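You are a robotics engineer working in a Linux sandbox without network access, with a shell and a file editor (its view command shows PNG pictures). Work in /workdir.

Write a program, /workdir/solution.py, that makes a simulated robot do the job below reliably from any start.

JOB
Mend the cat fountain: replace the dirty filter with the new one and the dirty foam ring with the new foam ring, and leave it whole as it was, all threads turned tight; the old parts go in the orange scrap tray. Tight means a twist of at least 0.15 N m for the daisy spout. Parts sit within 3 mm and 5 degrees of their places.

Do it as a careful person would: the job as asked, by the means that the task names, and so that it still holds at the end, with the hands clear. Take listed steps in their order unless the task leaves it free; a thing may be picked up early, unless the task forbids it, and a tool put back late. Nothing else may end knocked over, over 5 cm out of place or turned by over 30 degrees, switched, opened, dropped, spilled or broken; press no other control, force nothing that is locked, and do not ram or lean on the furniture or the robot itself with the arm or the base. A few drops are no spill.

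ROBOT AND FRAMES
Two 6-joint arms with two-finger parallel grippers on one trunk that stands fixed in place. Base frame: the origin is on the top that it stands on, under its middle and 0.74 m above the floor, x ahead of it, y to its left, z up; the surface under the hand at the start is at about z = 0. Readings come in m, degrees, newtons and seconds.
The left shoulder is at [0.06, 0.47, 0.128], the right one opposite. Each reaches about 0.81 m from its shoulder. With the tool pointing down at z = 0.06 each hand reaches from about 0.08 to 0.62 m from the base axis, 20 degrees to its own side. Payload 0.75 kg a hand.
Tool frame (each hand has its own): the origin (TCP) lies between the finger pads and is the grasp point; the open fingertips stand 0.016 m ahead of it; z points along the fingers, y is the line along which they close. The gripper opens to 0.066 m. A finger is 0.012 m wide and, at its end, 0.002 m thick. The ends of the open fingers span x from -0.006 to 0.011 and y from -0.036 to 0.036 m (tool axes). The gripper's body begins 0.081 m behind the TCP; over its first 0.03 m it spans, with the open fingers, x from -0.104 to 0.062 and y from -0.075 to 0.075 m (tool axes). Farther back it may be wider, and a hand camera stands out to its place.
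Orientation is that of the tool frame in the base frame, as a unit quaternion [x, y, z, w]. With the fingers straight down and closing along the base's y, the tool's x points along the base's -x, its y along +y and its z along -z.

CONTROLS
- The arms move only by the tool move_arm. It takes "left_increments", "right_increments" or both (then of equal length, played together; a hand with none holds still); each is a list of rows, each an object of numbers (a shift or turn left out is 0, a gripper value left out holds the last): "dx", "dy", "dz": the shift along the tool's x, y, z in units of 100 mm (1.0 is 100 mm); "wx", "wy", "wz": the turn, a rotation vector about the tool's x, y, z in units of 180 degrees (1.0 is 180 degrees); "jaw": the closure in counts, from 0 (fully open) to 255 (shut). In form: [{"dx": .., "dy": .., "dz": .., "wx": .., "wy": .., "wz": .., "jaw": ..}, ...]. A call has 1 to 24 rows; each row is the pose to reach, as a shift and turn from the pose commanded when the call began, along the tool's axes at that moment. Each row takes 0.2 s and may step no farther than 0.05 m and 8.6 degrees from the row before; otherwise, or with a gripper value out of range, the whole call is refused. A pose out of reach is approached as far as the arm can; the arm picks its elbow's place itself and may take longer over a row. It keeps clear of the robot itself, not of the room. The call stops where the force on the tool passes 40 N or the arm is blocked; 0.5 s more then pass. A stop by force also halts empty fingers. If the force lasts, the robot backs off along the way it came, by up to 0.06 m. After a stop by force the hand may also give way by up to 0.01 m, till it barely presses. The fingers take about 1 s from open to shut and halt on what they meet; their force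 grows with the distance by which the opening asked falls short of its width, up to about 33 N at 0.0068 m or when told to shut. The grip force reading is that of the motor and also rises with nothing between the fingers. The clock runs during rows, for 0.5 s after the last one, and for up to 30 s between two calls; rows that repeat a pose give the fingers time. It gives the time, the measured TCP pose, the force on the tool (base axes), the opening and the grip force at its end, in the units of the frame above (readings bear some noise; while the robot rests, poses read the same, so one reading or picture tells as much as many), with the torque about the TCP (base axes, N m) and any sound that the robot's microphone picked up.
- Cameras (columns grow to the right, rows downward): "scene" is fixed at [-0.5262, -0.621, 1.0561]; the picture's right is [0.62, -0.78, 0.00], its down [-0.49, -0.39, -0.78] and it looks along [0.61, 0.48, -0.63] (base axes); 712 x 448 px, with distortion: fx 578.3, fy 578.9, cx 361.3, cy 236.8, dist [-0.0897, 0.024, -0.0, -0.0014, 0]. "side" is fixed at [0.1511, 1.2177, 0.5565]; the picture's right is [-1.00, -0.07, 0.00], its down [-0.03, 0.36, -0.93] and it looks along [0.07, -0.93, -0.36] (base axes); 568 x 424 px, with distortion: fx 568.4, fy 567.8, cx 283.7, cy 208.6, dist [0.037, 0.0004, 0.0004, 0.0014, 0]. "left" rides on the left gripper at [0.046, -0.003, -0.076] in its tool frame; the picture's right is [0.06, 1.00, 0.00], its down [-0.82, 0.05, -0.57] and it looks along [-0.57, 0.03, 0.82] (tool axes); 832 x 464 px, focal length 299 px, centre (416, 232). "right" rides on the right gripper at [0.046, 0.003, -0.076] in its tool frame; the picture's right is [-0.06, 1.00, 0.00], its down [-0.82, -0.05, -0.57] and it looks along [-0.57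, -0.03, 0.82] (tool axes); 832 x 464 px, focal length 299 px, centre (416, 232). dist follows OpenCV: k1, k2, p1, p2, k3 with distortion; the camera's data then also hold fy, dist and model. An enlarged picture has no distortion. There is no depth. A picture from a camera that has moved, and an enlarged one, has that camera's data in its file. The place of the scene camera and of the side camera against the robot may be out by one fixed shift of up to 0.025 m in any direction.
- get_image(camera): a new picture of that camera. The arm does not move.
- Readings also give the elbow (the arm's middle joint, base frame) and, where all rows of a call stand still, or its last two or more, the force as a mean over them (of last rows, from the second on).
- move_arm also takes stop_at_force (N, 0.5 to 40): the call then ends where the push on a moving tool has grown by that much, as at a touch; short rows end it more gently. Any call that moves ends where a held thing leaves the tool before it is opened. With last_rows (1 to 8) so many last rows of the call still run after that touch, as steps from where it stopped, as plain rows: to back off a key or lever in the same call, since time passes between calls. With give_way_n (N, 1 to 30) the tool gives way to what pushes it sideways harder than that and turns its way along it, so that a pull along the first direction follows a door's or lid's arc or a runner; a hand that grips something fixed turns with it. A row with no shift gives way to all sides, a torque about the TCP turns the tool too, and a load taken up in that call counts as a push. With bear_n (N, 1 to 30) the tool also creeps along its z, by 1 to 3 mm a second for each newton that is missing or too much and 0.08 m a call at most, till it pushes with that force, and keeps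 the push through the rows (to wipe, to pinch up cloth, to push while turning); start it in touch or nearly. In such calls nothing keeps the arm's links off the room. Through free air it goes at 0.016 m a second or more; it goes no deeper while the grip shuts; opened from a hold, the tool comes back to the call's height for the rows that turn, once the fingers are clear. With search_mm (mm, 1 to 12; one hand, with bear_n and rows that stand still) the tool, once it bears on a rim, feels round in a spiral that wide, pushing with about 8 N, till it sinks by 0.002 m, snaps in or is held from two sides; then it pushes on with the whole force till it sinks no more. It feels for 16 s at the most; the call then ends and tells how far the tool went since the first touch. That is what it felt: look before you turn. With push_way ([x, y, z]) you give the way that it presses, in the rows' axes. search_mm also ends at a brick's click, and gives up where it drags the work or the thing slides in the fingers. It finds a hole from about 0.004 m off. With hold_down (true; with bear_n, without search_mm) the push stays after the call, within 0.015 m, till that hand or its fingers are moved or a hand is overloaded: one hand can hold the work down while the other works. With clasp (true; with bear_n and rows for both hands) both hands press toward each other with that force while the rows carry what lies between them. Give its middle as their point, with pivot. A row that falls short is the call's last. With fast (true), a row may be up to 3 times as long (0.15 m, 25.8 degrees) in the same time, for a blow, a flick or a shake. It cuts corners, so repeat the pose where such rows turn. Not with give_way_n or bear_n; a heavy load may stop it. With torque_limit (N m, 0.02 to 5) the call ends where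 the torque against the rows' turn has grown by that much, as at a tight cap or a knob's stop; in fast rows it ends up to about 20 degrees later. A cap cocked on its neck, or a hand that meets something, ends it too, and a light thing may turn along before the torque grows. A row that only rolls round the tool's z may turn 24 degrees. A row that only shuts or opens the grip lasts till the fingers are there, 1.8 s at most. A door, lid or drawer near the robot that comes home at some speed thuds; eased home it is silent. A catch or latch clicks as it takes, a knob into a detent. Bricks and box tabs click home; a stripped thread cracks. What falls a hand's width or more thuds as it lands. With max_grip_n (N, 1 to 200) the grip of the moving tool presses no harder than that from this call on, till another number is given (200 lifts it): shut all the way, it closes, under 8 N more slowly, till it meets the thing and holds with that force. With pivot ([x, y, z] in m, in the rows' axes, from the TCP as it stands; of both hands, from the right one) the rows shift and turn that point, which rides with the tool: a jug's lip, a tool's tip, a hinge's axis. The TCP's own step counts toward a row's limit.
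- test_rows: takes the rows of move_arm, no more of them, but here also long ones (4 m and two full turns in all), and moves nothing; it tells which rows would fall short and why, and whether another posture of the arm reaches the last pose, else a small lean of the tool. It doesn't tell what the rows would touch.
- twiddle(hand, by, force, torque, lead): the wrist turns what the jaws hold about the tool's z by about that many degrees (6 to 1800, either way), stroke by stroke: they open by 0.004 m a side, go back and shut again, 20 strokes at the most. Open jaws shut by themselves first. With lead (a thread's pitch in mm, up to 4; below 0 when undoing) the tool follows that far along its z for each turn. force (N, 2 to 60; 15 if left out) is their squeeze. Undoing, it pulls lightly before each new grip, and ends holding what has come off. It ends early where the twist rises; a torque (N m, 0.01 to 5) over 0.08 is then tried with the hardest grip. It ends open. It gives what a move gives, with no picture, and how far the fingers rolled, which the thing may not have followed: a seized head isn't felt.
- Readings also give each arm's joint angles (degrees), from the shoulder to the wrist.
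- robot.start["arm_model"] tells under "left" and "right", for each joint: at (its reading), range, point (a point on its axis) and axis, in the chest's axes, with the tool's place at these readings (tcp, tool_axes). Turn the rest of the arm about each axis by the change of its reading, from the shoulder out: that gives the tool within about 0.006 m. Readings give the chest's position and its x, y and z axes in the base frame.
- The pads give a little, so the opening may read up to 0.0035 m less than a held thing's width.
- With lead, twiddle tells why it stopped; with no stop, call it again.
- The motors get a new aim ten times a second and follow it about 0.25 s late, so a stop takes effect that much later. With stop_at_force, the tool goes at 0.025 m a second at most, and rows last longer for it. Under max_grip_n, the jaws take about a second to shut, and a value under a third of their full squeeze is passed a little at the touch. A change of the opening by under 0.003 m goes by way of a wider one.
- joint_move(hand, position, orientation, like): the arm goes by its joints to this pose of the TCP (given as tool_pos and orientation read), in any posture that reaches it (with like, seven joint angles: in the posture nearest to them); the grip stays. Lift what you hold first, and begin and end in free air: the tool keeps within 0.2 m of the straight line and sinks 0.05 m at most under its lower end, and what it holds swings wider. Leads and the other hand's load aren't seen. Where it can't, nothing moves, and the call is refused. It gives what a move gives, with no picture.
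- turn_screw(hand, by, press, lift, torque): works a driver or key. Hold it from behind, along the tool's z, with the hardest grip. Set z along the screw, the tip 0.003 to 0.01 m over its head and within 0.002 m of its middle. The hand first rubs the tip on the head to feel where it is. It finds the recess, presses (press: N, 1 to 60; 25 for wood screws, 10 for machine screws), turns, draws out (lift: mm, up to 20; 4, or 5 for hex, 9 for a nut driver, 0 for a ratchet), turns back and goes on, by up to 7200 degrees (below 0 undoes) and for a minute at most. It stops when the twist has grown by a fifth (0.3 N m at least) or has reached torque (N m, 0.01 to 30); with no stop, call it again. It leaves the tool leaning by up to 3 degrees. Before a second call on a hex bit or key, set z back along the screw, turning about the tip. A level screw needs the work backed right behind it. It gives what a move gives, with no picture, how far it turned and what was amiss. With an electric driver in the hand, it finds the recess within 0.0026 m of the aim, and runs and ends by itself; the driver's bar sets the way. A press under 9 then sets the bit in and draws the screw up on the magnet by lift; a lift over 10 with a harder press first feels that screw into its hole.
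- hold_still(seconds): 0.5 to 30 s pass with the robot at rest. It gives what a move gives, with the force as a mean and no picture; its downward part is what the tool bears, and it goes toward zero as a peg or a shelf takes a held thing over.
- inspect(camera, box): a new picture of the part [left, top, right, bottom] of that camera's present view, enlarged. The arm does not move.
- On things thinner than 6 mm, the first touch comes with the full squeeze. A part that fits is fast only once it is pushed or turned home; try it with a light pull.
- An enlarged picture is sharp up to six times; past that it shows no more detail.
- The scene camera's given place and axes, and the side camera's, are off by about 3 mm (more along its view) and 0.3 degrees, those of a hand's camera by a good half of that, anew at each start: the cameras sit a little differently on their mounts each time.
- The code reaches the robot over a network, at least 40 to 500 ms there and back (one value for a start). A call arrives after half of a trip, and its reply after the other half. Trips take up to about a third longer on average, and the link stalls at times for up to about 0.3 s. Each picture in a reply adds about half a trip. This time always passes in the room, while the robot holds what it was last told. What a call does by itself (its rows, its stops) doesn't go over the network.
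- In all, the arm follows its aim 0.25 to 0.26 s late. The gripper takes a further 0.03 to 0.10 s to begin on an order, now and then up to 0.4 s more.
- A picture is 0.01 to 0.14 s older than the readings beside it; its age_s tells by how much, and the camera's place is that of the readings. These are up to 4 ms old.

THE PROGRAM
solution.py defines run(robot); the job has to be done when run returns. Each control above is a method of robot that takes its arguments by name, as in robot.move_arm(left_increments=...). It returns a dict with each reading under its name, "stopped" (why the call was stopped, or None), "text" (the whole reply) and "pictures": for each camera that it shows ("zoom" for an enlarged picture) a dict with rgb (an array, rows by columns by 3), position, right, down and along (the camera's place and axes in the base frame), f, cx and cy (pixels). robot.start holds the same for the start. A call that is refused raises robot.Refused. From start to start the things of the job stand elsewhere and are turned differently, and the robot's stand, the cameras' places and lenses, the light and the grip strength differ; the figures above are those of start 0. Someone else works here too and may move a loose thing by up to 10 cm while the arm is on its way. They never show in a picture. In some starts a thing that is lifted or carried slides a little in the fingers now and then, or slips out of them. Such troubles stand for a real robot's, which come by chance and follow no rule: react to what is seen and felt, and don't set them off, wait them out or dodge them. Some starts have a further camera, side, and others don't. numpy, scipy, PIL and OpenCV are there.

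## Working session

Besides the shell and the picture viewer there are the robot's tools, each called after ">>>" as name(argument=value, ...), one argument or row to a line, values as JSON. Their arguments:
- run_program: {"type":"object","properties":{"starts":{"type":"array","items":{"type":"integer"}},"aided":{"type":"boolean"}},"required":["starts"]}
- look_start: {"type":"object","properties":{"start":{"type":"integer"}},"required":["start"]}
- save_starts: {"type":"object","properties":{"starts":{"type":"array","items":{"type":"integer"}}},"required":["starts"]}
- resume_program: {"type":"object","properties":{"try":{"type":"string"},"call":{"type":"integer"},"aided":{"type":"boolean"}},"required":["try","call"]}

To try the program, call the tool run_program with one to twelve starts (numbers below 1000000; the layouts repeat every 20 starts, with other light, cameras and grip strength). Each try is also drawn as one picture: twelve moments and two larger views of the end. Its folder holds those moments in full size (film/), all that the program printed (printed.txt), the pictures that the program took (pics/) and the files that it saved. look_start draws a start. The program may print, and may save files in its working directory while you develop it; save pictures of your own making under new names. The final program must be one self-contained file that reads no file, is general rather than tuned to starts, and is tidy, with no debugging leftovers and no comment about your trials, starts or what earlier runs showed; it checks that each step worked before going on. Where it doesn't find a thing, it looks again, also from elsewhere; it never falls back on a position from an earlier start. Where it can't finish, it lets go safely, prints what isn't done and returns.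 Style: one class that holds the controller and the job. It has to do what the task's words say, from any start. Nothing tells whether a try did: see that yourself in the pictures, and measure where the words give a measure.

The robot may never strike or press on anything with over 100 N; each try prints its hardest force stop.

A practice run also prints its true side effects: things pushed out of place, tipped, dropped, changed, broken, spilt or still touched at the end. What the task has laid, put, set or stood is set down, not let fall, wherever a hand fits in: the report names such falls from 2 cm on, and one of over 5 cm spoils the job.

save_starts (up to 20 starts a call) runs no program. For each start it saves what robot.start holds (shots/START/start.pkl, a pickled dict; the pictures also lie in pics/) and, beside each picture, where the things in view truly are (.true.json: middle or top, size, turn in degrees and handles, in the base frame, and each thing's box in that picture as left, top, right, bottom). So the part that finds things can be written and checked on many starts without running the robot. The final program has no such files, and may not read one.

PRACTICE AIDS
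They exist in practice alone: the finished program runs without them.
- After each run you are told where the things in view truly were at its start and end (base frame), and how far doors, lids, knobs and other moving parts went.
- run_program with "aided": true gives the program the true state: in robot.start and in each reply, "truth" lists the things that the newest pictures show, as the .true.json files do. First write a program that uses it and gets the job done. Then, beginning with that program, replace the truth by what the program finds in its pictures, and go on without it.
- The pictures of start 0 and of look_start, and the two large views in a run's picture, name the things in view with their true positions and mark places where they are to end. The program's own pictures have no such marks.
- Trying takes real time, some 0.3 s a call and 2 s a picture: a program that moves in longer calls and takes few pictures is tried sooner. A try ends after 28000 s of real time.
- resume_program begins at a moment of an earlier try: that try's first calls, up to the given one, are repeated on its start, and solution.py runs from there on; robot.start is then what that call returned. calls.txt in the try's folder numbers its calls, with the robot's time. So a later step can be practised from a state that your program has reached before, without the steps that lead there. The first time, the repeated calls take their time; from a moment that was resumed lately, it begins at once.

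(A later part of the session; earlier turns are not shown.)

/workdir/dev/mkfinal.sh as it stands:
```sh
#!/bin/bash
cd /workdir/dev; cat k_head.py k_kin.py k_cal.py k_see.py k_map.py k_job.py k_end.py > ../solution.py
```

```bash
cd /workdir; cat dev/lg.sh dev/ov.sh; for r in 050_start489 050_start487; do echo == $r; grep -n "Trying again" runs/$r/printed.txt; n=$(grep -n "Trying again" runs/$r/printed.txt | head -1 | cut -d: -f1); sed -n "$((n-25)),$((n+25))p" runs/$r/printed.txt | cut -c1-170; done
```

```text
#!/bin/bash
# compact view of a debug log
cat /workdir/runs/$1*/dbg.txt | grep -v hold_still | sed -e "s/move_arm {'\(.\)[a-z]*_increments': /mv \1/" -e "s/'centre': //" -e "s/'foot_top_z': //" | cut -c1-${2:-160}
#!/bin/bash
# overview of a batch: troubles only
for d in /workdir/runs/$1_start*; do echo "== $(basename $d) $(grep '^@ STEP' $d/dbg.txt | tail -1 | cut -c1-80) $(grep -c . $d/calls.txt)"; grep -E '^@ (TROUBLE|DONE)' $d/dbg.txt | cut -c1-${2:-150}; done
== 050_start489
1:Trying again: the daisy spout does not go on.
== 050_start487
1:Trying again: the daisy spout does not go on.sed: invalid option -- '2'
Usage: sed [OPTION]... {script-only-if-no-other-script} [input-file]...

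  -n, --quiet, --silent
                 suppress automatic printing of pattern space
      --debug
                 annotate program execution
  -e script, --expression=script
                 add the script to the commands to be executed
  -f script-file, --file=script-file
                 add the contents of script-file to the commands to be executed
  --follow-symlinks
                 follow symlinks when processing in place
  -i[SUFFIX], --in-place[=SUFFIX]
                 edit files in place (makes backup if SUFFIX supplied)
  -l N, --line-length=N
                 specify the desired line-wrap length for the 'l' command
  --posix
                 disable all GNU extensions.
  -E, -r, --regexp-extended
                 use extended regular expressions in the script
                 (for portability use POSIX -E).
  -s, --separate
                 consider files as separate rather than as a single,
                 continuous long stream.
      --sandbox
                 operate in sandbox mode (disable e/r/w commands).
  -u, --unbuffered
                 load minimal amounts of data from the input files and flush
                 the output buffers more often
  -z, --null-data
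                 separate lines by NUL characters
      --help     display this help and exit
      --version  output version information and exit

If no -e, --expression, -f, or --file option is given, then the first
non-option argument is taken as the sed script to interpret.  All
remaining arguments are names of input files; if no input files are
specified, then the standard input is read.

GNU sed home page: <https://www.gnu.org/software/sed/>.
General help using GNU software: <https://www.gnu.org/gethelp/>.
sed: invalid option -- '2'
Usage: sed [OPTION]... {script-only-if-no-other-script} [input-file]...

  -n, --quiet, --silent
                 suppress automatic printing of pattern space
      --debug
                 annotate program execution
  -e script, --expression=script
                 add the script to the commands to be executed
  -f script-file, --file=script-file
                 add the contents of script-file to the commands to be executed
  --follow-symlinks
                 follow symlinks when processing in place
  -i[SUFFIX], --in-place[=SUFFIX]
                 edit files in place (makes backup if SUFFIX supplied)
  -l N, --line-length=N
                 specify the desired line-wrap length for the 'l' command
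  --posix
                 disable all GNU extensions.
  -E, -r, --regexp-extended
                 use extended regular expressions in the script
                 (for portability use POSIX -E).
  -s, --separate
                 consider files as separate rather than as a single,
                 continuous long stream.
      --sandbox
                 operate in sandbox mode (disable e/r/w commands).
  -u, --unbuffered
                 load minimal amounts of data from the input files and flush
                 the output buffers more often
  -z, --null-data
                 separate lines by NUL characters
      --help     display this help and exit
      --version  output version information and exit

If no -e, --expression, -f, or --file option is given, then the first
non-option argument is taken as the sed script to interpret.  All
remaining arguments are names of input files; if no input files are
specified, then the standard input is read.

GNU sed home page: <https://www.gnu.org/software/sed/>.
General help using GNU software: <https://www.gnu.org/gethelp/>.
```

```bash
cd /workdir; dev/mkfinal.sh; wc -l solution.py; sed -n 1,520p solution.py
```

```text
1836 solution.py
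"""Mend the cat fountain: change its filter and foam ring and close it up again."""
from types import SimpleNamespace

import cv2
import numpy as np
from scipy.ndimage import distance_transform_edt, map_coordinates
from scipy.optimize import least_squares
from scipy.spatial.transform import Rotation

HANDS = ("left", "right")
JOINTS = [0, 1, 3, 4, 5, 6]
UP = np.array([0.0, 0.0, 1.0])
DEG = np.pi / 180

# Half the play that friction leaves in each joint, from the shoulder out, and the most that a joint sags.
PLAY, SAG = np.array([0.14, 0.85, 0.4, 0.13, 0.3, 0.15]) * DEG, 3 * DEG
# The fingers' widest opening, their tips' and their pads' lead on the tool's origin, and the push that tells of a touch.
OPEN, TIP, PAD, TOUCH = 0.066, 0.016, 0.01, 5.0

# The ring of dashes on the dish, and the views of it that calibrate an arm: side, back, height, pitch, roll.
DASH_STEP, DASH_R, DASH_Z, DASH_AREA = 15 * DEG, 0.0803, 0.0098, 58e-6
CALIBRATION_VIEWS = [(0, 0.09, 0.24, 0, 0), (-35, 0.11, 0.21, -8, 8), (-70, 0.05, 0.2, 5, -8), (-20, 0.02, 0.2, 14, 0),
                     (10, 0.16, 0.19, -14, -8), (35, 0.1, 0.25, 0, 8), (70, 0.06, 0.19, 0, 8), (40, 0.02, 0.21, 14, -8),
                     (0, 0.07, 0.18, 0, 0)]

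# The heights of the riser's tip and of its thread's start, the thread's pitch, the wrist's stroke and the twist that is tight.
RISER_TIP, THREAD_START, THREAD_LEAD, WRIST_END, TWIST = 0.094, 0.092, 0.003, 165 * DEG, 0.25
# How often a step is tried, and the most that a hand leans; a part that leans more has toppled.
TRIES, MOST_LEAN = 8, 50 * DEG
# Where a part is tried on the riser, one after another, as shifts along the tool's x and y.
FEELING = np.array([(0, 0), (0, 0), (-1.3, 0), (1.3, 0), (0, 0), (0, 1.3), (0, -1.3), (-1.2, 1.2), (0, 0), (1.2, -1.2),
                    (-1.2, -1.2), (1.2, 1.2), (-2.6, 0), (2.6, 0), (0, 2.6), (0, -2.6), (-2, 2), (2, -2), (-2, -2), (2, 2)]) / 1000
TRAY_HALF, TRAY_RIM, TRAY_FLOOR = np.array([0.085, 0.06]), 0.025, 0.004
# The map of the room round the robot: its lowest corner, its cell and its count of cells.
MAP_CORNER, MAP_CELL, MAP_SHAPE = np.array([-0.15, -0.8, 0.0]), np.array([0.01, 0.01, 0.02]), (91, 161, 17)

BOWL, DISH, CAGE, SPOUT = "bowl", "drinking dish", "cage", "daisy spout"
OLD_FILTER, OLD_FOAM, NEW_FILTER, NEW_FOAM = "dirty filter", "dirty foam ring", "new filter", "new foam ring"
RINGS = (OLD_FILTER, OLD_FOAM, NEW_FILTER, NEW_FOAM)

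# The parts are round. In mm from a part's foot: its profile (radius, height; anticlockwise), the circles on it that
# show as edges from all sides (the fine ones from close by), and the face (two radii, height) and the flank (radius,
# two heights) where its colour is read. topples gives the leans, in degrees, at which it can come to rest after a fall,
# and least_likeness how well its colour must agree for it to count as seen.
FILTER = dict(profile=[(8.6, 0), (26.9, 0), (28, 1.1), (28, 12.9), (26.9, 14), (8.6, 14), (7.8, 13.2), (7.8, 0.8)],
              marks=[(7.8, 13.2)], face=(11, 25, 14), flank=(28, 3, 11), topples=(90,), entry=0.094, seat=0.048,
              grip=0.019, width=0.056, force=15, slant=32 * DEG)
FOAM = dict(profile=[(8.6, 0), (24.2, 0), (26, 1.8), (26, 16.2), (24.2, 18), (8.6, 18), (7.8, 17.2), (7.8, 0.8)],
            marks=[(7.8, 17.2), (24.2, 18)], fine=[(24.2, 18)], face=(11, 22, 18), flank=(26, 4, 14), topples=(90,),
            entry=0.094, seat=0.030, grip=0.021, width=0.052, force=15, slant=32 * DEG)
PARTS = {
    BOWL: dict(profile=[(0, 0), (85, 0), (93, 10), (95, 30), (95, 68), (94.3, 69.8), (93, 71.4), (91.3, 71.4), (90.5, 69.6),
                        (88, 16), (80, 8), (31, 8), (31, 30), (7, 30), (7, 80), (6, 80), (6, 92.7), (4.7, 94), (0, 94)],
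               marks=[], face=(91.5, 93, 71.4), zone=(80, 99, 60), colour=None),
    DISH: dict(profile=[(10.5, 0), (88, 0), (96.3, 8), (96.3, 18), (92, 18), (88, 10), (19, 10), (19, 40), (10.5, 40)],
               marks=[], face=(30, 70, 10), entry=0.094, seat=0.064, grip=0.038, width=0.038, force=33, colour=(0, 0)),
    CAGE: dict(profile=[(29.5, 0), (31.5, 0), (31.5, 28), (30.7, 29.2), (13.8, 30), (13.8, 42.8), (12.8, 44), (8.3, 44),
                        (7.5, 43.2), (7.5, 27.5)],
               marks=[(7.5, 43.2), (30.7, 29.2)], face=(18, 29, 29.5), entry=0.094, seat=0.035, grip=0.049, width=0.028, force=25,
               bore=0.0275, colour=(-0.05, 0.06)),
    SPOUT: dict(profile=[(6, 0), (9, 0), (9, 22), (15, 22), (15, 25), (9, 25), (9, 44), (28, 47), (28, 54), (10.6, 52.8),
                         (10.8, 54.8), (9.4, 57.4), (2.9, 59.4), (2.9, 30), (6, 30)],
                marks=[(2.9, 59.4), (10.6, 52.8), (6, 0)], face=(4.5, 9, 58.3), flank=(9, 2, 20), zone=(3, 16, -1),
                topples=(69, 179), entry=0.104, seat=0.082, grip=0.054, width=0.053, force=33,
                colour=(0.2, -1.3), flank_colour=(-0.8, -1.05)),
    OLD_FILTER: dict(FILTER, colour=(0.0, -0.2)),
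    NEW_FILTER: dict(FILTER, colour=(0, 0)),
    OLD_FOAM: dict(FOAM, colour=(0.14, -0.35)),
    NEW_FOAM: dict(FOAM, colour=(-0.8, 0.43), least_likeness=0.65),
}

# How far from a part's contour an edge is sought, in pixels, in each round of a fit.
WINDOWS = (4, 3, 2, 1.5, 1.2, 1.2)

# A finger's sections in tool axes: z, least x, greatest x, thickness.
FINGER = np.array([(0.016, -0.004, 0.009, 0.002), (0.0, -0.009, 0.013, 0.008), (-0.025, -0.017, 0.02, 0.017),
                   (-0.05, -0.027, 0.028, 0.027), (-0.075, -0.027, 0.028, 0.04)])
# Rail, camera and bracket as boxes in tool axes.
HAND_BOXES = [((-0.025, -0.076, -0.11), (0.025, 0.076, -0.076)), ((0.02, -0.022, -0.11), (0.063, 0.022, -0.068)),
              ((-0.105, -0.04, -0.15), (-0.02, 0.04, -0.1))]


class Trouble(Exception):
    """A step did not work."""


class FountainJob:
    def __init__(self, robot):
        self.robot = robot
        self.state = robot.start
        self.arms = {hand: self.new_arm(hand) for hand in HANDS}
        self.parts = {name: self.new_part(**facts) for name, facts in PARTS.items()}
        self.poses = {}
        self.stack = [OLD_FOAM, OLD_FILTER, CAGE, DISH, SPOUT]
        self.main = self.tray = self.room = None
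        self.spots, self.fallen = {}, set()
        self.misses = dict.fromkeys(PARTS, 0)
        self.failed_grasps = {name: [] for name in PARTS}
        self.heights = {name: [] for name in RINGS}

    # ---------------------------------------------------------------- kinematics

    @staticmethod
    def turn(vector):
        return cv2.Rodrigues(np.asarray(vector, float))[0]

    @staticmethod
    def turn_of(matrix):
        return Rotation.from_matrix(matrix).as_rotvec()

    @staticmethod
    def heading(angle):
        return np.array([np.cos(angle), np.sin(angle)])

    @staticmethod
    def angle_of(vector):
        return np.arctan2(vector[1], vector[0])

    def downward(self, yaw, pitch=0.0, roll=0.0):
        """Tool axes with the fingers down and the camera facing yaw; pitch > 0 makes it look more steeply down."""
        return self.turn(UP * yaw) @ np.diag([-1.0, 1.0, -1.0]) @ self.turn([0, pitch, 0]) @ self.turn([roll, 0, 0])

    @staticmethod
    def compose(pose, inner):
        return pose[0] + pose[1] @ inner[0], pose[1] @ inner[1]

    @staticmethod
    def inverse(pose):
        return -pose[1].T @ pose[0], pose[1].T

    def aligned(self, axes, direction):
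        """These axes, leaned the shortest way so that their z points along direction."""
        hinge = np.cross(axes[:, 2], direction)
        sine = np.linalg.norm(hinge)
        return self.turn(hinge * np.arctan2(sine, axes[:, 2] @ direction) / max(sine, 1e-9)) @ axes

    @staticmethod
    def lean_of(pose):
        return np.arccos(min(1.0, abs(pose[1][2, 2])))

    def new_arm(self, hand):
        model, picture = self.state["arm_model"][hand], self.state["pictures"][hand]
        chest = np.array(self.state["chest position"])
        at, axes = np.array(model["at"])[JOINTS] * DEG, np.array(model["axis"])[JOINTS]
        tcp, points = np.array(model["tcp"]) + chest, np.array(model["point"])[JOINTS] + chest
        tool = Rotation.from_matrix(np.array(model["tool_axes"]).T).as_matrix()
        points[5], axes[5] = tcp, tool[:, 2] * np.sign(axes[5] @ tool[:, 2])
        return SimpleNamespace(
            at=at, limits=np.array(model["range"])[JOINTS] * DEG, axes=axes / np.linalg.norm(axes, axis=1)[:, None],
            points=points, shoulder=points[1, :2], tcp=tcp, tool=tool, clockwise=np.sign(axes[5] @ tool[:, 2]),
            mount=(tool.T @ (picture["position"] - tcp), self.picture_axes(picture) @ tool),
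            offsets=np.zeros(6), mount_error=np.zeros(6), balance=np.ones(3, np.float32),
            command=at, bias=np.zeros(6), play=PLAY, drags=[7.0] * 3, forces=np.zeros((0, 3)),
            grasp=tool, holds=None, in_hand=None, parked=False)

    def chain(self, hand, q):
        """Tool place and axes, and each joint's axis and a point on it, at joint angles q."""
        arm = self.arms[hand]
        rotation, shift = np.eye(3), np.zeros(3)
        axes, points = np.empty((6, 3)), np.empty((6, 3))
        for i in range(6):
            axes[i], points[i] = rotation @ arm.axes[i], rotation @ arm.points[i] + shift
            rotation = rotation @ self.turn(arm.axes[i] * (q[i] - arm.at[i]))
            shift = points[i] - rotation @ arm.points[i]
        return rotation @ arm.tcp + shift, rotation @ arm.tool, axes, points

    def solve(self, hand, place, tool, q=None):
        """Joint angles that give this tool pose, or None."""
        arm = self.arms[hand]
        if q is None:
            q = np.array([self.angle_of(place[:2] - arm.shoulder) * arm.axes[0, 2], 0, 90 * DEG, 0, 90 * DEG, 0])
            _, have, axes, _ = self.chain(hand, q)
            q[5] = np.arctan2(np.cross(have[:, 1], tool[:, 1]) @ axes[5], have[:, 1] @ tool[:, 1])
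        for _ in range(30):
            at, have, axes, points = self.chain(hand, q)
            miss = np.r_[place - at, cv2.Rodrigues(tool @ have.T)[0].ravel()]
            if np.abs(miss).max() < 2e-5:
                return q
            jacobian = np.vstack([np.cross(axes, at - points).T, axes.T])
            step = np.linalg.solve(jacobian.T @ jacobian + 1e-7 * np.eye(6), jacobian.T @ miss)
            q = q + step * min(1.0, 0.5 / np.abs(step).max())
        return None

    def joints_for(self, hand, place, tool, near=None, spare=2 * DEG):
        """Motor angles that truly put the tool there, or None where it is out of reach."""
        arm = self.arms[hand]
        q = self.solve(hand, np.asarray(place, float), tool, None if near is None else near + arm.offsets)
        if q is None:
            return None
        q = q - arm.offsets
        inside = (q > arm.limits[:, 0] + spare).all() and (q < arm.limits[:, 1] - spare).all()
        return q if inside and q[2] > 10 * DEG + spare and abs(q[3]) < 80 * DEG and q[4] > 3 * spare else None

    def joints(self, hand):
        """Motor angles now; the pose reading gives them more finely than their own readings."""
        rough = np.array(self.state[hand + "_joint angles"])[JOINTS] * DEG
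        tool = Rotation.from_quat(self.state[hand + "_orientation"]).as_matrix()
        fine = self.solve(hand, np.array(self.state[hand + "_tool_pos"]), tool, rough)
        return fine if fine is not None and np.abs(fine - rough).max() < DEG else rough

    def pose(self, hand):
        """Where the tool truly is."""
        return self.chain(hand, self.joints(hand) + self.arms[hand].offsets)[:2]

    def yaw(self, hand):
        return self.angle_of(self.pose(hand)[1][:, 1]) - np.pi / 2

    def wrist(self, hand):
        """The wrist's angle, clockwise from above; 0 is the middle of its range."""
        return self.joints(hand)[5] * self.arms[hand].clockwise

    def bearing(self, hand, place):
        return self.angle_of(np.asarray(place)[:2] - self.arms[hand].shoulder)

    def by_nearness(self, place):
        return sorted(HANDS, key=lambda hand: np.linalg.norm(place[:2] - self.arms[hand].shoulder))

    def to_body(self, hand, place):
        """The level way from a place to the trunk or to the arm's own foot, whichever is nearer."""
        return np.r_[min(-place[:2], self.arms[hand].shoulder - place[:2], key=np.linalg.norm), 0]

    def gap(self, hand):
        return self.state[hand + "_finger_gap"]

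    # ---------------------------------------------------------------- motion

    def call(self, control, **arguments):
        try:
            reply = getattr(self.robot, control)(**arguments)
        except self.robot.Refused as refusal:
            raise Trouble(f"the robot refused a call ({refusal})") from None
        if "left_tool_pos" in reply:
            self.state = reply
        return reply

    def rows(self, hand, commands):
        """Motor commands as the rows of a call."""
        place, tool = self.chain(hand, self.arms[hand].command)[:2]
        rows, turn = [], np.zeros(3)
        for command in commands:
            to, axes = self.chain(hand, command)[:2]
            short = self.turn_of(tool.T @ axes)
            long = short * (1 - 2 * np.pi / max(np.linalg.norm(short), 1e-9))
            turn = short if np.linalg.norm(short - turn) <= np.linalg.norm(long - turn) else long
            values = np.r_[tool.T @ (to - place) * 10, turn / np.pi].round(7)
            rows.append(dict(zip(("dx", "dy", "dz", "wx", "wy", "wz"), values.tolist())))
        return {hand + "_increments": rows}

    def send(self, hand, commands, **options):
        """Play these motor commands as rows. Gives the reason for a stop, if any."""
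        arm = self.arms[hand]
        steps, last = [], arm.command
        for command in commands:
            (a, a_axes), (b, b_axes) = self.chain(hand, last)[:2], self.chain(hand, command)[:2]
            turn = self.turn_of(a_axes.T @ b_axes)
            rolls_only = np.linalg.norm(b - a) < 1e-5 and np.linalg.norm(turn[:2]) < 1e-4
            count = 1 + int(max(np.linalg.norm(b - a) / 0.047, np.linalg.norm(turn) / ((23 if rolls_only else 8.2) * DEG)))
            steps += list(np.linspace(last, command, count + 1)[1:])
            last = command
        while steps:
            count = int(np.argmax(np.abs(np.array(steps[:24]) - arm.command)[:, [0, 5]].sum(1) > 170 * DEG)) or len(steps[:24])
            reply = self.call("move_arm", **self.rows(hand, steps[:count]), **options)
            stopped = reply["stopped"] or ("the end of its reach" if "out of reach" in reply["text"] else None)
            if stopped:
                arm.command = self.joints(hand)
                return stopped
            arm.command, steps = steps[count - 1], steps[count:]
        return None

    def drive(self, hand, path, fade=0):
        """Drive the motors along a path, each led by its play. With fade they end in a dying sway,
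        which leaves them at rest in the middle of the play."""
        arm = self.arms[hand]
        ways = np.clip(np.diff([self.joints(hand), *path], axis=0) / (0.02 * DEG), -1, 1)
        sways = np.r_[np.linspace(2.4, 0.6, fade) * (-1.0) ** np.arange(fade), 0] if fade else []
        stopped = self.send(hand, [q + arm.bias + way * arm.play for q, way in zip(path, ways)]
                            + [path[-1] + arm.bias + sway * PLAY for sway in sways])
        if stopped and "robot's body" in self.state["text"]:
            self.back_away(hand)
        self.check_grip(hand)
        if stopped:
            raise Trouble(f"the {hand} hand met something ({stopped})")

    def back_away(self, hand):
        """Take a small step away from the robot's body, close to which the arm does not move any other way."""
        place, tool = self.pose(hand)
        way = self.to_body(hand, place)
        self.send(hand, [self.goal(hand, place + 0.006 * UP - 0.015 * way / np.linalg.norm(way), tool) + self.arms[hand].bias])

    def grips(self, hand, name):
        return abs(self.gap(hand) - self.parts[name].width + 0.001) < 0.005

    def check_grip(self, hand):
        name = self.arms[hand].holds
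        if name and not self.grips(hand, name):
            raise Trouble(f"the {name} has left the {hand} hand")

    def goal(self, hand, place, tool):
        q = self.joints_for(hand, place, tool, spare=0)
        if q is None:
            raise Trouble(f"a pose is out of the {hand} arm's reach")
        return q

    @staticmethod
    def shares(steps, eased=True):
        """How far along a path each of its rows lies."""
        count = int(np.ceil(max(steps, 1)))
        pace = np.r_[0.4, np.ones(count - 1), 0.45, 0.15] if eased and count > 2 else np.ones(count)
        return np.cumsum(pace) / pace.sum()

    def line(self, hand, place, tool, step, eased=True):
        """Motor angles along a straight line to the pose; where that leaves the arm's reach, those of a sweep."""
        q, (start, start_tool) = self.joints(hand), self.pose(hand)
        spin = (self.goal(hand, place, tool)[5] - q[5]) * self.arms[hand].clockwise
        rest = self.turn_of((start_tool @ self.turn(UP * spin)).T @ tool)
        angle, path = abs(spin + rest[2]) + np.linalg.norm(rest[:2]), []
        for s in self.shares(max(np.linalg.norm(place - start) / step, angle / (6.5 * DEG)), eased):
            axes = start_tool @ self.turn(UP * spin * s) @ self.turn(rest * s)
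            q = self.joints_for(hand, start + s * (place - start), axes, q, -DEG)
            if q is None:
                return self.sweep(hand, place, tool, step)
            path.append(q)
        return path

    def sweep(self, hand, place, tool, step):
        """Motor angles to the pose with all joints turning evenly, and the tool rising or sinking evenly where it can."""
        arm, q, goal, start = self.arms[hand], self.joints(hand), self.goal(hand, place, tool), self.pose(hand)[0]
        poses = [self.chain(hand, way + arm.offsets)[:2] for way in np.linspace(q, goal, 9)]
        length, angle = np.sum([(np.linalg.norm(b[0] - a[0]), np.linalg.norm(self.turn_of(a[1].T @ b[1])))
                                for a, b in zip(poses, poses[1:])], 0)
        path = []
        for s in self.shares(max(length / step, angle / (6.5 * DEG))):
            even = q + s * (goal - q)
            at, axes = self.chain(hand, even + arm.offsets)[:2]
            level = self.joints_for(hand, np.r_[at[:2], start[2] + s * (place[2] - start[2])], axes, even, 0)
            path.append(even if level is None else level)
        return path

    def move(self, hand, place, tool, step=0.03):
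        self.drive(hand, self.line(hand, place, tool, step))

    def swing(self, hand, place, tool, step=0.04):
        self.drive(hand, self.sweep(hand, place, tool, step))

    def settle(self, hand, place, tool, within=0.0008, path=None):
        """Go to a pose in free air and trim the motors' sag until the readings agree with it."""
        arm = self.arms[hand]
        path, bias = path or self.line(hand, place, tool, 0.02), arm.bias
        for _ in range(4):
            self.drive(hand, path, fade=6)
            if self.state[hand + "_ft_force"][2] > 2.5 * TOUCH and self.pose(hand)[0][2] > place[2] + 0.002:
                arm.bias = bias
                self.bear(hand)
                raise Trouble(f"the {hand} hand has come down on something")
            miss, path = path[-1] - self.joints(hand), path[-1:]
            arm.bias = np.clip(arm.bias + 0.8 * miss, -SAG, SAG)
            if np.linalg.norm((place - self.pose(hand)[0]) * [1, 1, 0.3]) < within and np.abs(miss).max() < 0.7 * DEG:
                break

    def glide(self, hand, place, tool, stride=0.015, pace=0.004):
        """Go straight up or down in strides, each corrected by what the last one missed, and keep the forces felt.
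        Gives False where the push on its way down outgrows the joints' own drag."""
        arm = self.arms[hand]
        path = self.line(hand, place, tool, min(pace, stride), eased=False)
        down, trims, arm.forces = place[2] < self.pose(hand)[0][2], [(arm.bias, arm.play)] * 2, np.zeros((2, 3))
        for part in np.array_split(path, int(np.ceil(len(path) * min(pace / stride, 1)))) + [path[-1:]] * 2:
            way, height = np.clip((part[-1] - self.joints(hand)) / (0.1 * DEG), -1, 1), self.pose(hand)[0][2]
            if (height - place[2]) * (1 if down else -1) < 0.0012:
                break
            self.drive(hand, part)
            miss, push = part[-1] - self.joints(hand), self.state[hand + "_ft_force"][2]
            arm.forces = np.vstack([arm.forces, self.state[hand + "_ft_force"]])
            lag = self.pose(hand)[0][2] - self.chain(hand, part[-1] + arm.offsets)[0][2]
            if down and push > np.percentile(arm.drags[-25:], 75) + TOUCH and lag > 0.001:
                arm.bias, arm.play = trims[-2]
                self.bear(hand)
                return False
            if height - self.pose(hand)[0][2] > 0.7 * stride:
                arm.drags.append(push)
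            trims.append((arm.bias, arm.play))
            arm.play = np.clip(arm.play + 0.4 * miss * way, 0.5 * PLAY, 1.6 * PLAY)
            arm.bias = np.clip(arm.bias + 0.4 * miss, -SAG, SAG)
        return True

    def sinking(self, hand):
        """The motors' turn for each metre that the tool goes straight down."""
        place, _, axes, points = self.chain(hand, self.joints(hand) + self.arms[hand].offsets)
        return np.linalg.solve(np.vstack([np.cross(axes, place - points).T, axes.T]), np.r_[-UP, 0, 0, 0])

    def bear(self, hand, depth=0.0):
        """Let the arm rest where it is, or make it bear down as if to go this much deeper."""
        arm, sinking = self.arms[hand], self.sinking(hand)
        push = sinking * depth + arm.play * np.clip(sinking, -1, 1) * (depth > 0)
        self.send(hand, [np.r_[(self.joints(hand) + arm.bias + push)[:5], arm.command[5]]])

    def roll(self, hand, angle, lead=0.0, step=20 * DEG, **options):
        """Turn the wrist, clockwise from above, sinking by lead for each full turn. Gives the reason for a stop, if any."""
        arm = self.arms[hand]
        turn = (np.eye(6)[5] * arm.clockwise + self.sinking(hand) * lead / (2 * np.pi)) * angle
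        return self.send(hand, np.linspace(arm.command, arm.command + turn, int(np.ceil(abs(angle) / step)) + 1)[1:], **options)

    def set_fingers(self, hand, opening, force=200):
        jaw = int(round(255 * np.clip(1 - opening / OPEN, 0, 1)))
        self.call("move_arm", **{hand + "_increments": [{"jaw": jaw}] * 2}, max_grip_n=force)

    # ---------------------------------------------------------------- cameras

    @staticmethod
    def picture_axes(picture):
        return Rotation.from_matrix(np.array([picture["right"], picture["down"], picture["along"]])).as_matrix()

    def camera_pose(self, hand, q, offsets, mount_error):
        place, tool = self.chain(hand, q + offsets)[:2]
        seat, axes = self.arms[hand].mount
        return place + tool @ (seat + mount_error[:3]), axes @ self.turn(mount_error[3:]) @ tool.T

    def snapshot(self, hand):
        """A picture from the hand's camera, with the camera's true pose."""
        picture = self.call("get_image", camera=hand)["pictures"][hand]
        seat, axes = self.arms[hand].mount
        tool = self.picture_axes(picture).T @ axes
        q = self.solve(hand, picture["position"] - tool @ seat, tool, self.joints(hand))
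        return self.place_view(SimpleNamespace(
            hand=hand, q=self.joints(hand) if q is None else q, rgb=picture["rgb"], f=picture["f"],
            centre=np.array([picture["cx"], picture["cy"]]) - 0.5, gap=self.gap(hand)))

    def look(self, hand):
        """A view from the hand at rest, ready to be measured in."""
        arm = self.arms[hand]
        self.call("hold_still", seconds=0.5)
        view = self.prepare(self.snapshot(hand))
        if arm.holds:
            self.poses[arm.holds] = self.compose((view.tcp, view.tool), arm.in_hand)
        return view

    def place_view(self, view):
        arm = self.arms[view.hand]
        view.place, view.axes = self.camera_pose(view.hand, view.q, arm.offsets, arm.mount_error)
        view.tcp, view.tool = self.chain(view.hand, view.q + arm.offsets)[:2]
        return view

    @staticmethod
    def project(view, points):
        local = (points - view.place) @ view.axes.T
        return local[..., :2] / np.maximum(local[..., 2:], 1e-3) * view.f + view.centre

    @staticmethod
    def on_level(view, pixels, z):
        """Where the rays through these pixels meet the level z (far away for those that never do)."""
        pixels = np.asarray(pixels, float)
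        rays = np.concatenate([(pixels - view.centre) / view.f, np.ones(pixels.shape[:-1] + (1,))], -1) @ view.axes
        return view.place + rays * (z - view.place[2]) / np.minimum(rays[..., 2:], -1e-3)

    # ---------------------------------------------------------------- calibration on the dish's ring of dashes

    @staticmethod
    def dark_spots(rgb):
        """Middles and areas of the small dark spots that lie wholly on white."""
        grey = cv2.cvtColor(rgb, cv2.COLOR_RGB2GRAY).astype(np.float32)
        ground = cv2.morphologyEx(grey, cv2.MORPH_CLOSE, np.ones((29, 29)))
        count, labels, stats, _ = cv2.connectedComponentsWithStats(((grey < 0.6 * ground) & (ground > 90)).astype(np.uint8))
        darkest = rgb.min(2)
        spots = []
        for i in range(1, count):
            x, y, w, h, area = stats[i]
            if not 5 < area < 1200 or min(x, y) < 4 or x + w + 4 > grey.shape[1] or y + h + 4 > grey.shape[0]:
                continue
            box = np.s_[y - 4:y + h + 4, x - 4:x + w + 4]
            near, mid, far = (cv2.dilate((labels[box] == i).astype(np.uint8), np.ones((n, n))) > 0 for n in (3, 4, 6))
            white = np.median(grey[box][far & ~near])
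            weight = np.clip(white - grey[box], 0, None) * near
            if np.percentile(darkest[box][far & ~mid], 5) < 0.62 * white or not weight.any():
                continue
            rows, columns = np.mgrid[box]
            spots.append([(weight * columns).sum() / weight.sum(), (weight * rows).sum() / weight.sum(), area])
        return np.array(spots).reshape(-1, 3)

    def dash_points(self, foot, angles):
        return foot + np.c_[DASH_R * self.heading(angles).T, np.full(len(angles), DASH_Z)]

    def find_dashes(self, view, foot):
        """The dish in a view, by its dashes, if it is about level with this foot; it is sought there first. Else None."""
        spots, level = self.dark_spots(view.rgb), foot[2]
        points, right, down = (self.on_level(view, spots[:, :2] + step, level + DASH_Z) for step in ((0, 0), (1, 0), (0, 1)))
        sizes = spots[:, 2] * np.abs(np.cross(right - points, down - points)[:, 2]) / DASH_AREA
        likely = (np.linalg.norm(points - view.place, axis=1) < 0.75) & (sizes > 0.35) & (sizes < 1.8)
        pixels, points, sizes = spots[likely, :2], points[likely, :2], sizes[likely]
        on_ring = np.abs(np.linalg.norm(points - foot[:2], axis=1) - DASH_R) < 0.011
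        matches = [self.match_dashes(view, pixels, on_ring & (np.abs(sizes - 1) < leeway), foot, 5) for leeway in (0.3, 0.15, 0.8)]
        if len(points) >= 9 and max(len(match.pixels) if match else 0 for match in matches) < max(9, 0.8 * on_ring.sum()):
            centres = (points[:, None] + DASH_R * self.heading(np.arange(48) * np.pi / 24).T).reshape(-1, 2)
            radii = np.linalg.norm(points - centres[:, None], axis=2)
            votes = np.maximum(0, 1 - np.abs(radii - DASH_R) / 0.012).sum(1) - 0.5 * (radii < DASH_R - 0.025).sum(1)
            for _ in range(4):
                best = votes.argmax()
                matches.append(self.match_dashes(view, pixels, np.abs(radii[best] - DASH_R) < 0.02, np.r_[centres[best], level], 9))
                if matches[-1]:
                    break
                votes[np.linalg.norm(centres - centres[best], axis=1) < 0.01] = -np.inf
        return max(filter(None, matches), key=lambda match: len(match.pixels), default=None)

    def match_dashes(self, view, spots, chosen, foot, fewest):
        """Number the chosen spots by freeing the camera's pose until they lie evenly on the ring; then take in the rest."""
        pixels, tolerance = spots[chosen], 0.35 + 0.03 / (view.place[2] - foot[2])
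        if len(pixels) < fewest:
            return None

        def shifted(x):
            axes = view.axes @ self.turn([x[3], x[4], 0])
            return SimpleNamespace(place=view.place + x[:3], axes=axes, f=view.f, centre=view.centre)

        def spokes(x):
            return (self.on_level(shifted(x), pixels, foot[2] + DASH_Z) - foot)[:, :2]

        def misses(x, angles):
            return self.project(shifted(x), self.dash_points(foot, x[5] + angles)) - pixels

        x = least_squares(lambda y: np.r_[(np.linalg.norm(spokes(y), axis=1) - DASH_R) / 0.0005, y[2] / 0.01, y[3:] / (4 * DEG)],
                          np.zeros(5), loss="soft_l1", x_scale=0.01, max_nfev=30).x
        x = np.r_[x, np.angle(np.exp(2j * np.pi * self.angle_of(spokes(x).T) / DASH_STEP).sum()) / (2 * np.pi) * DASH_STEP]
```

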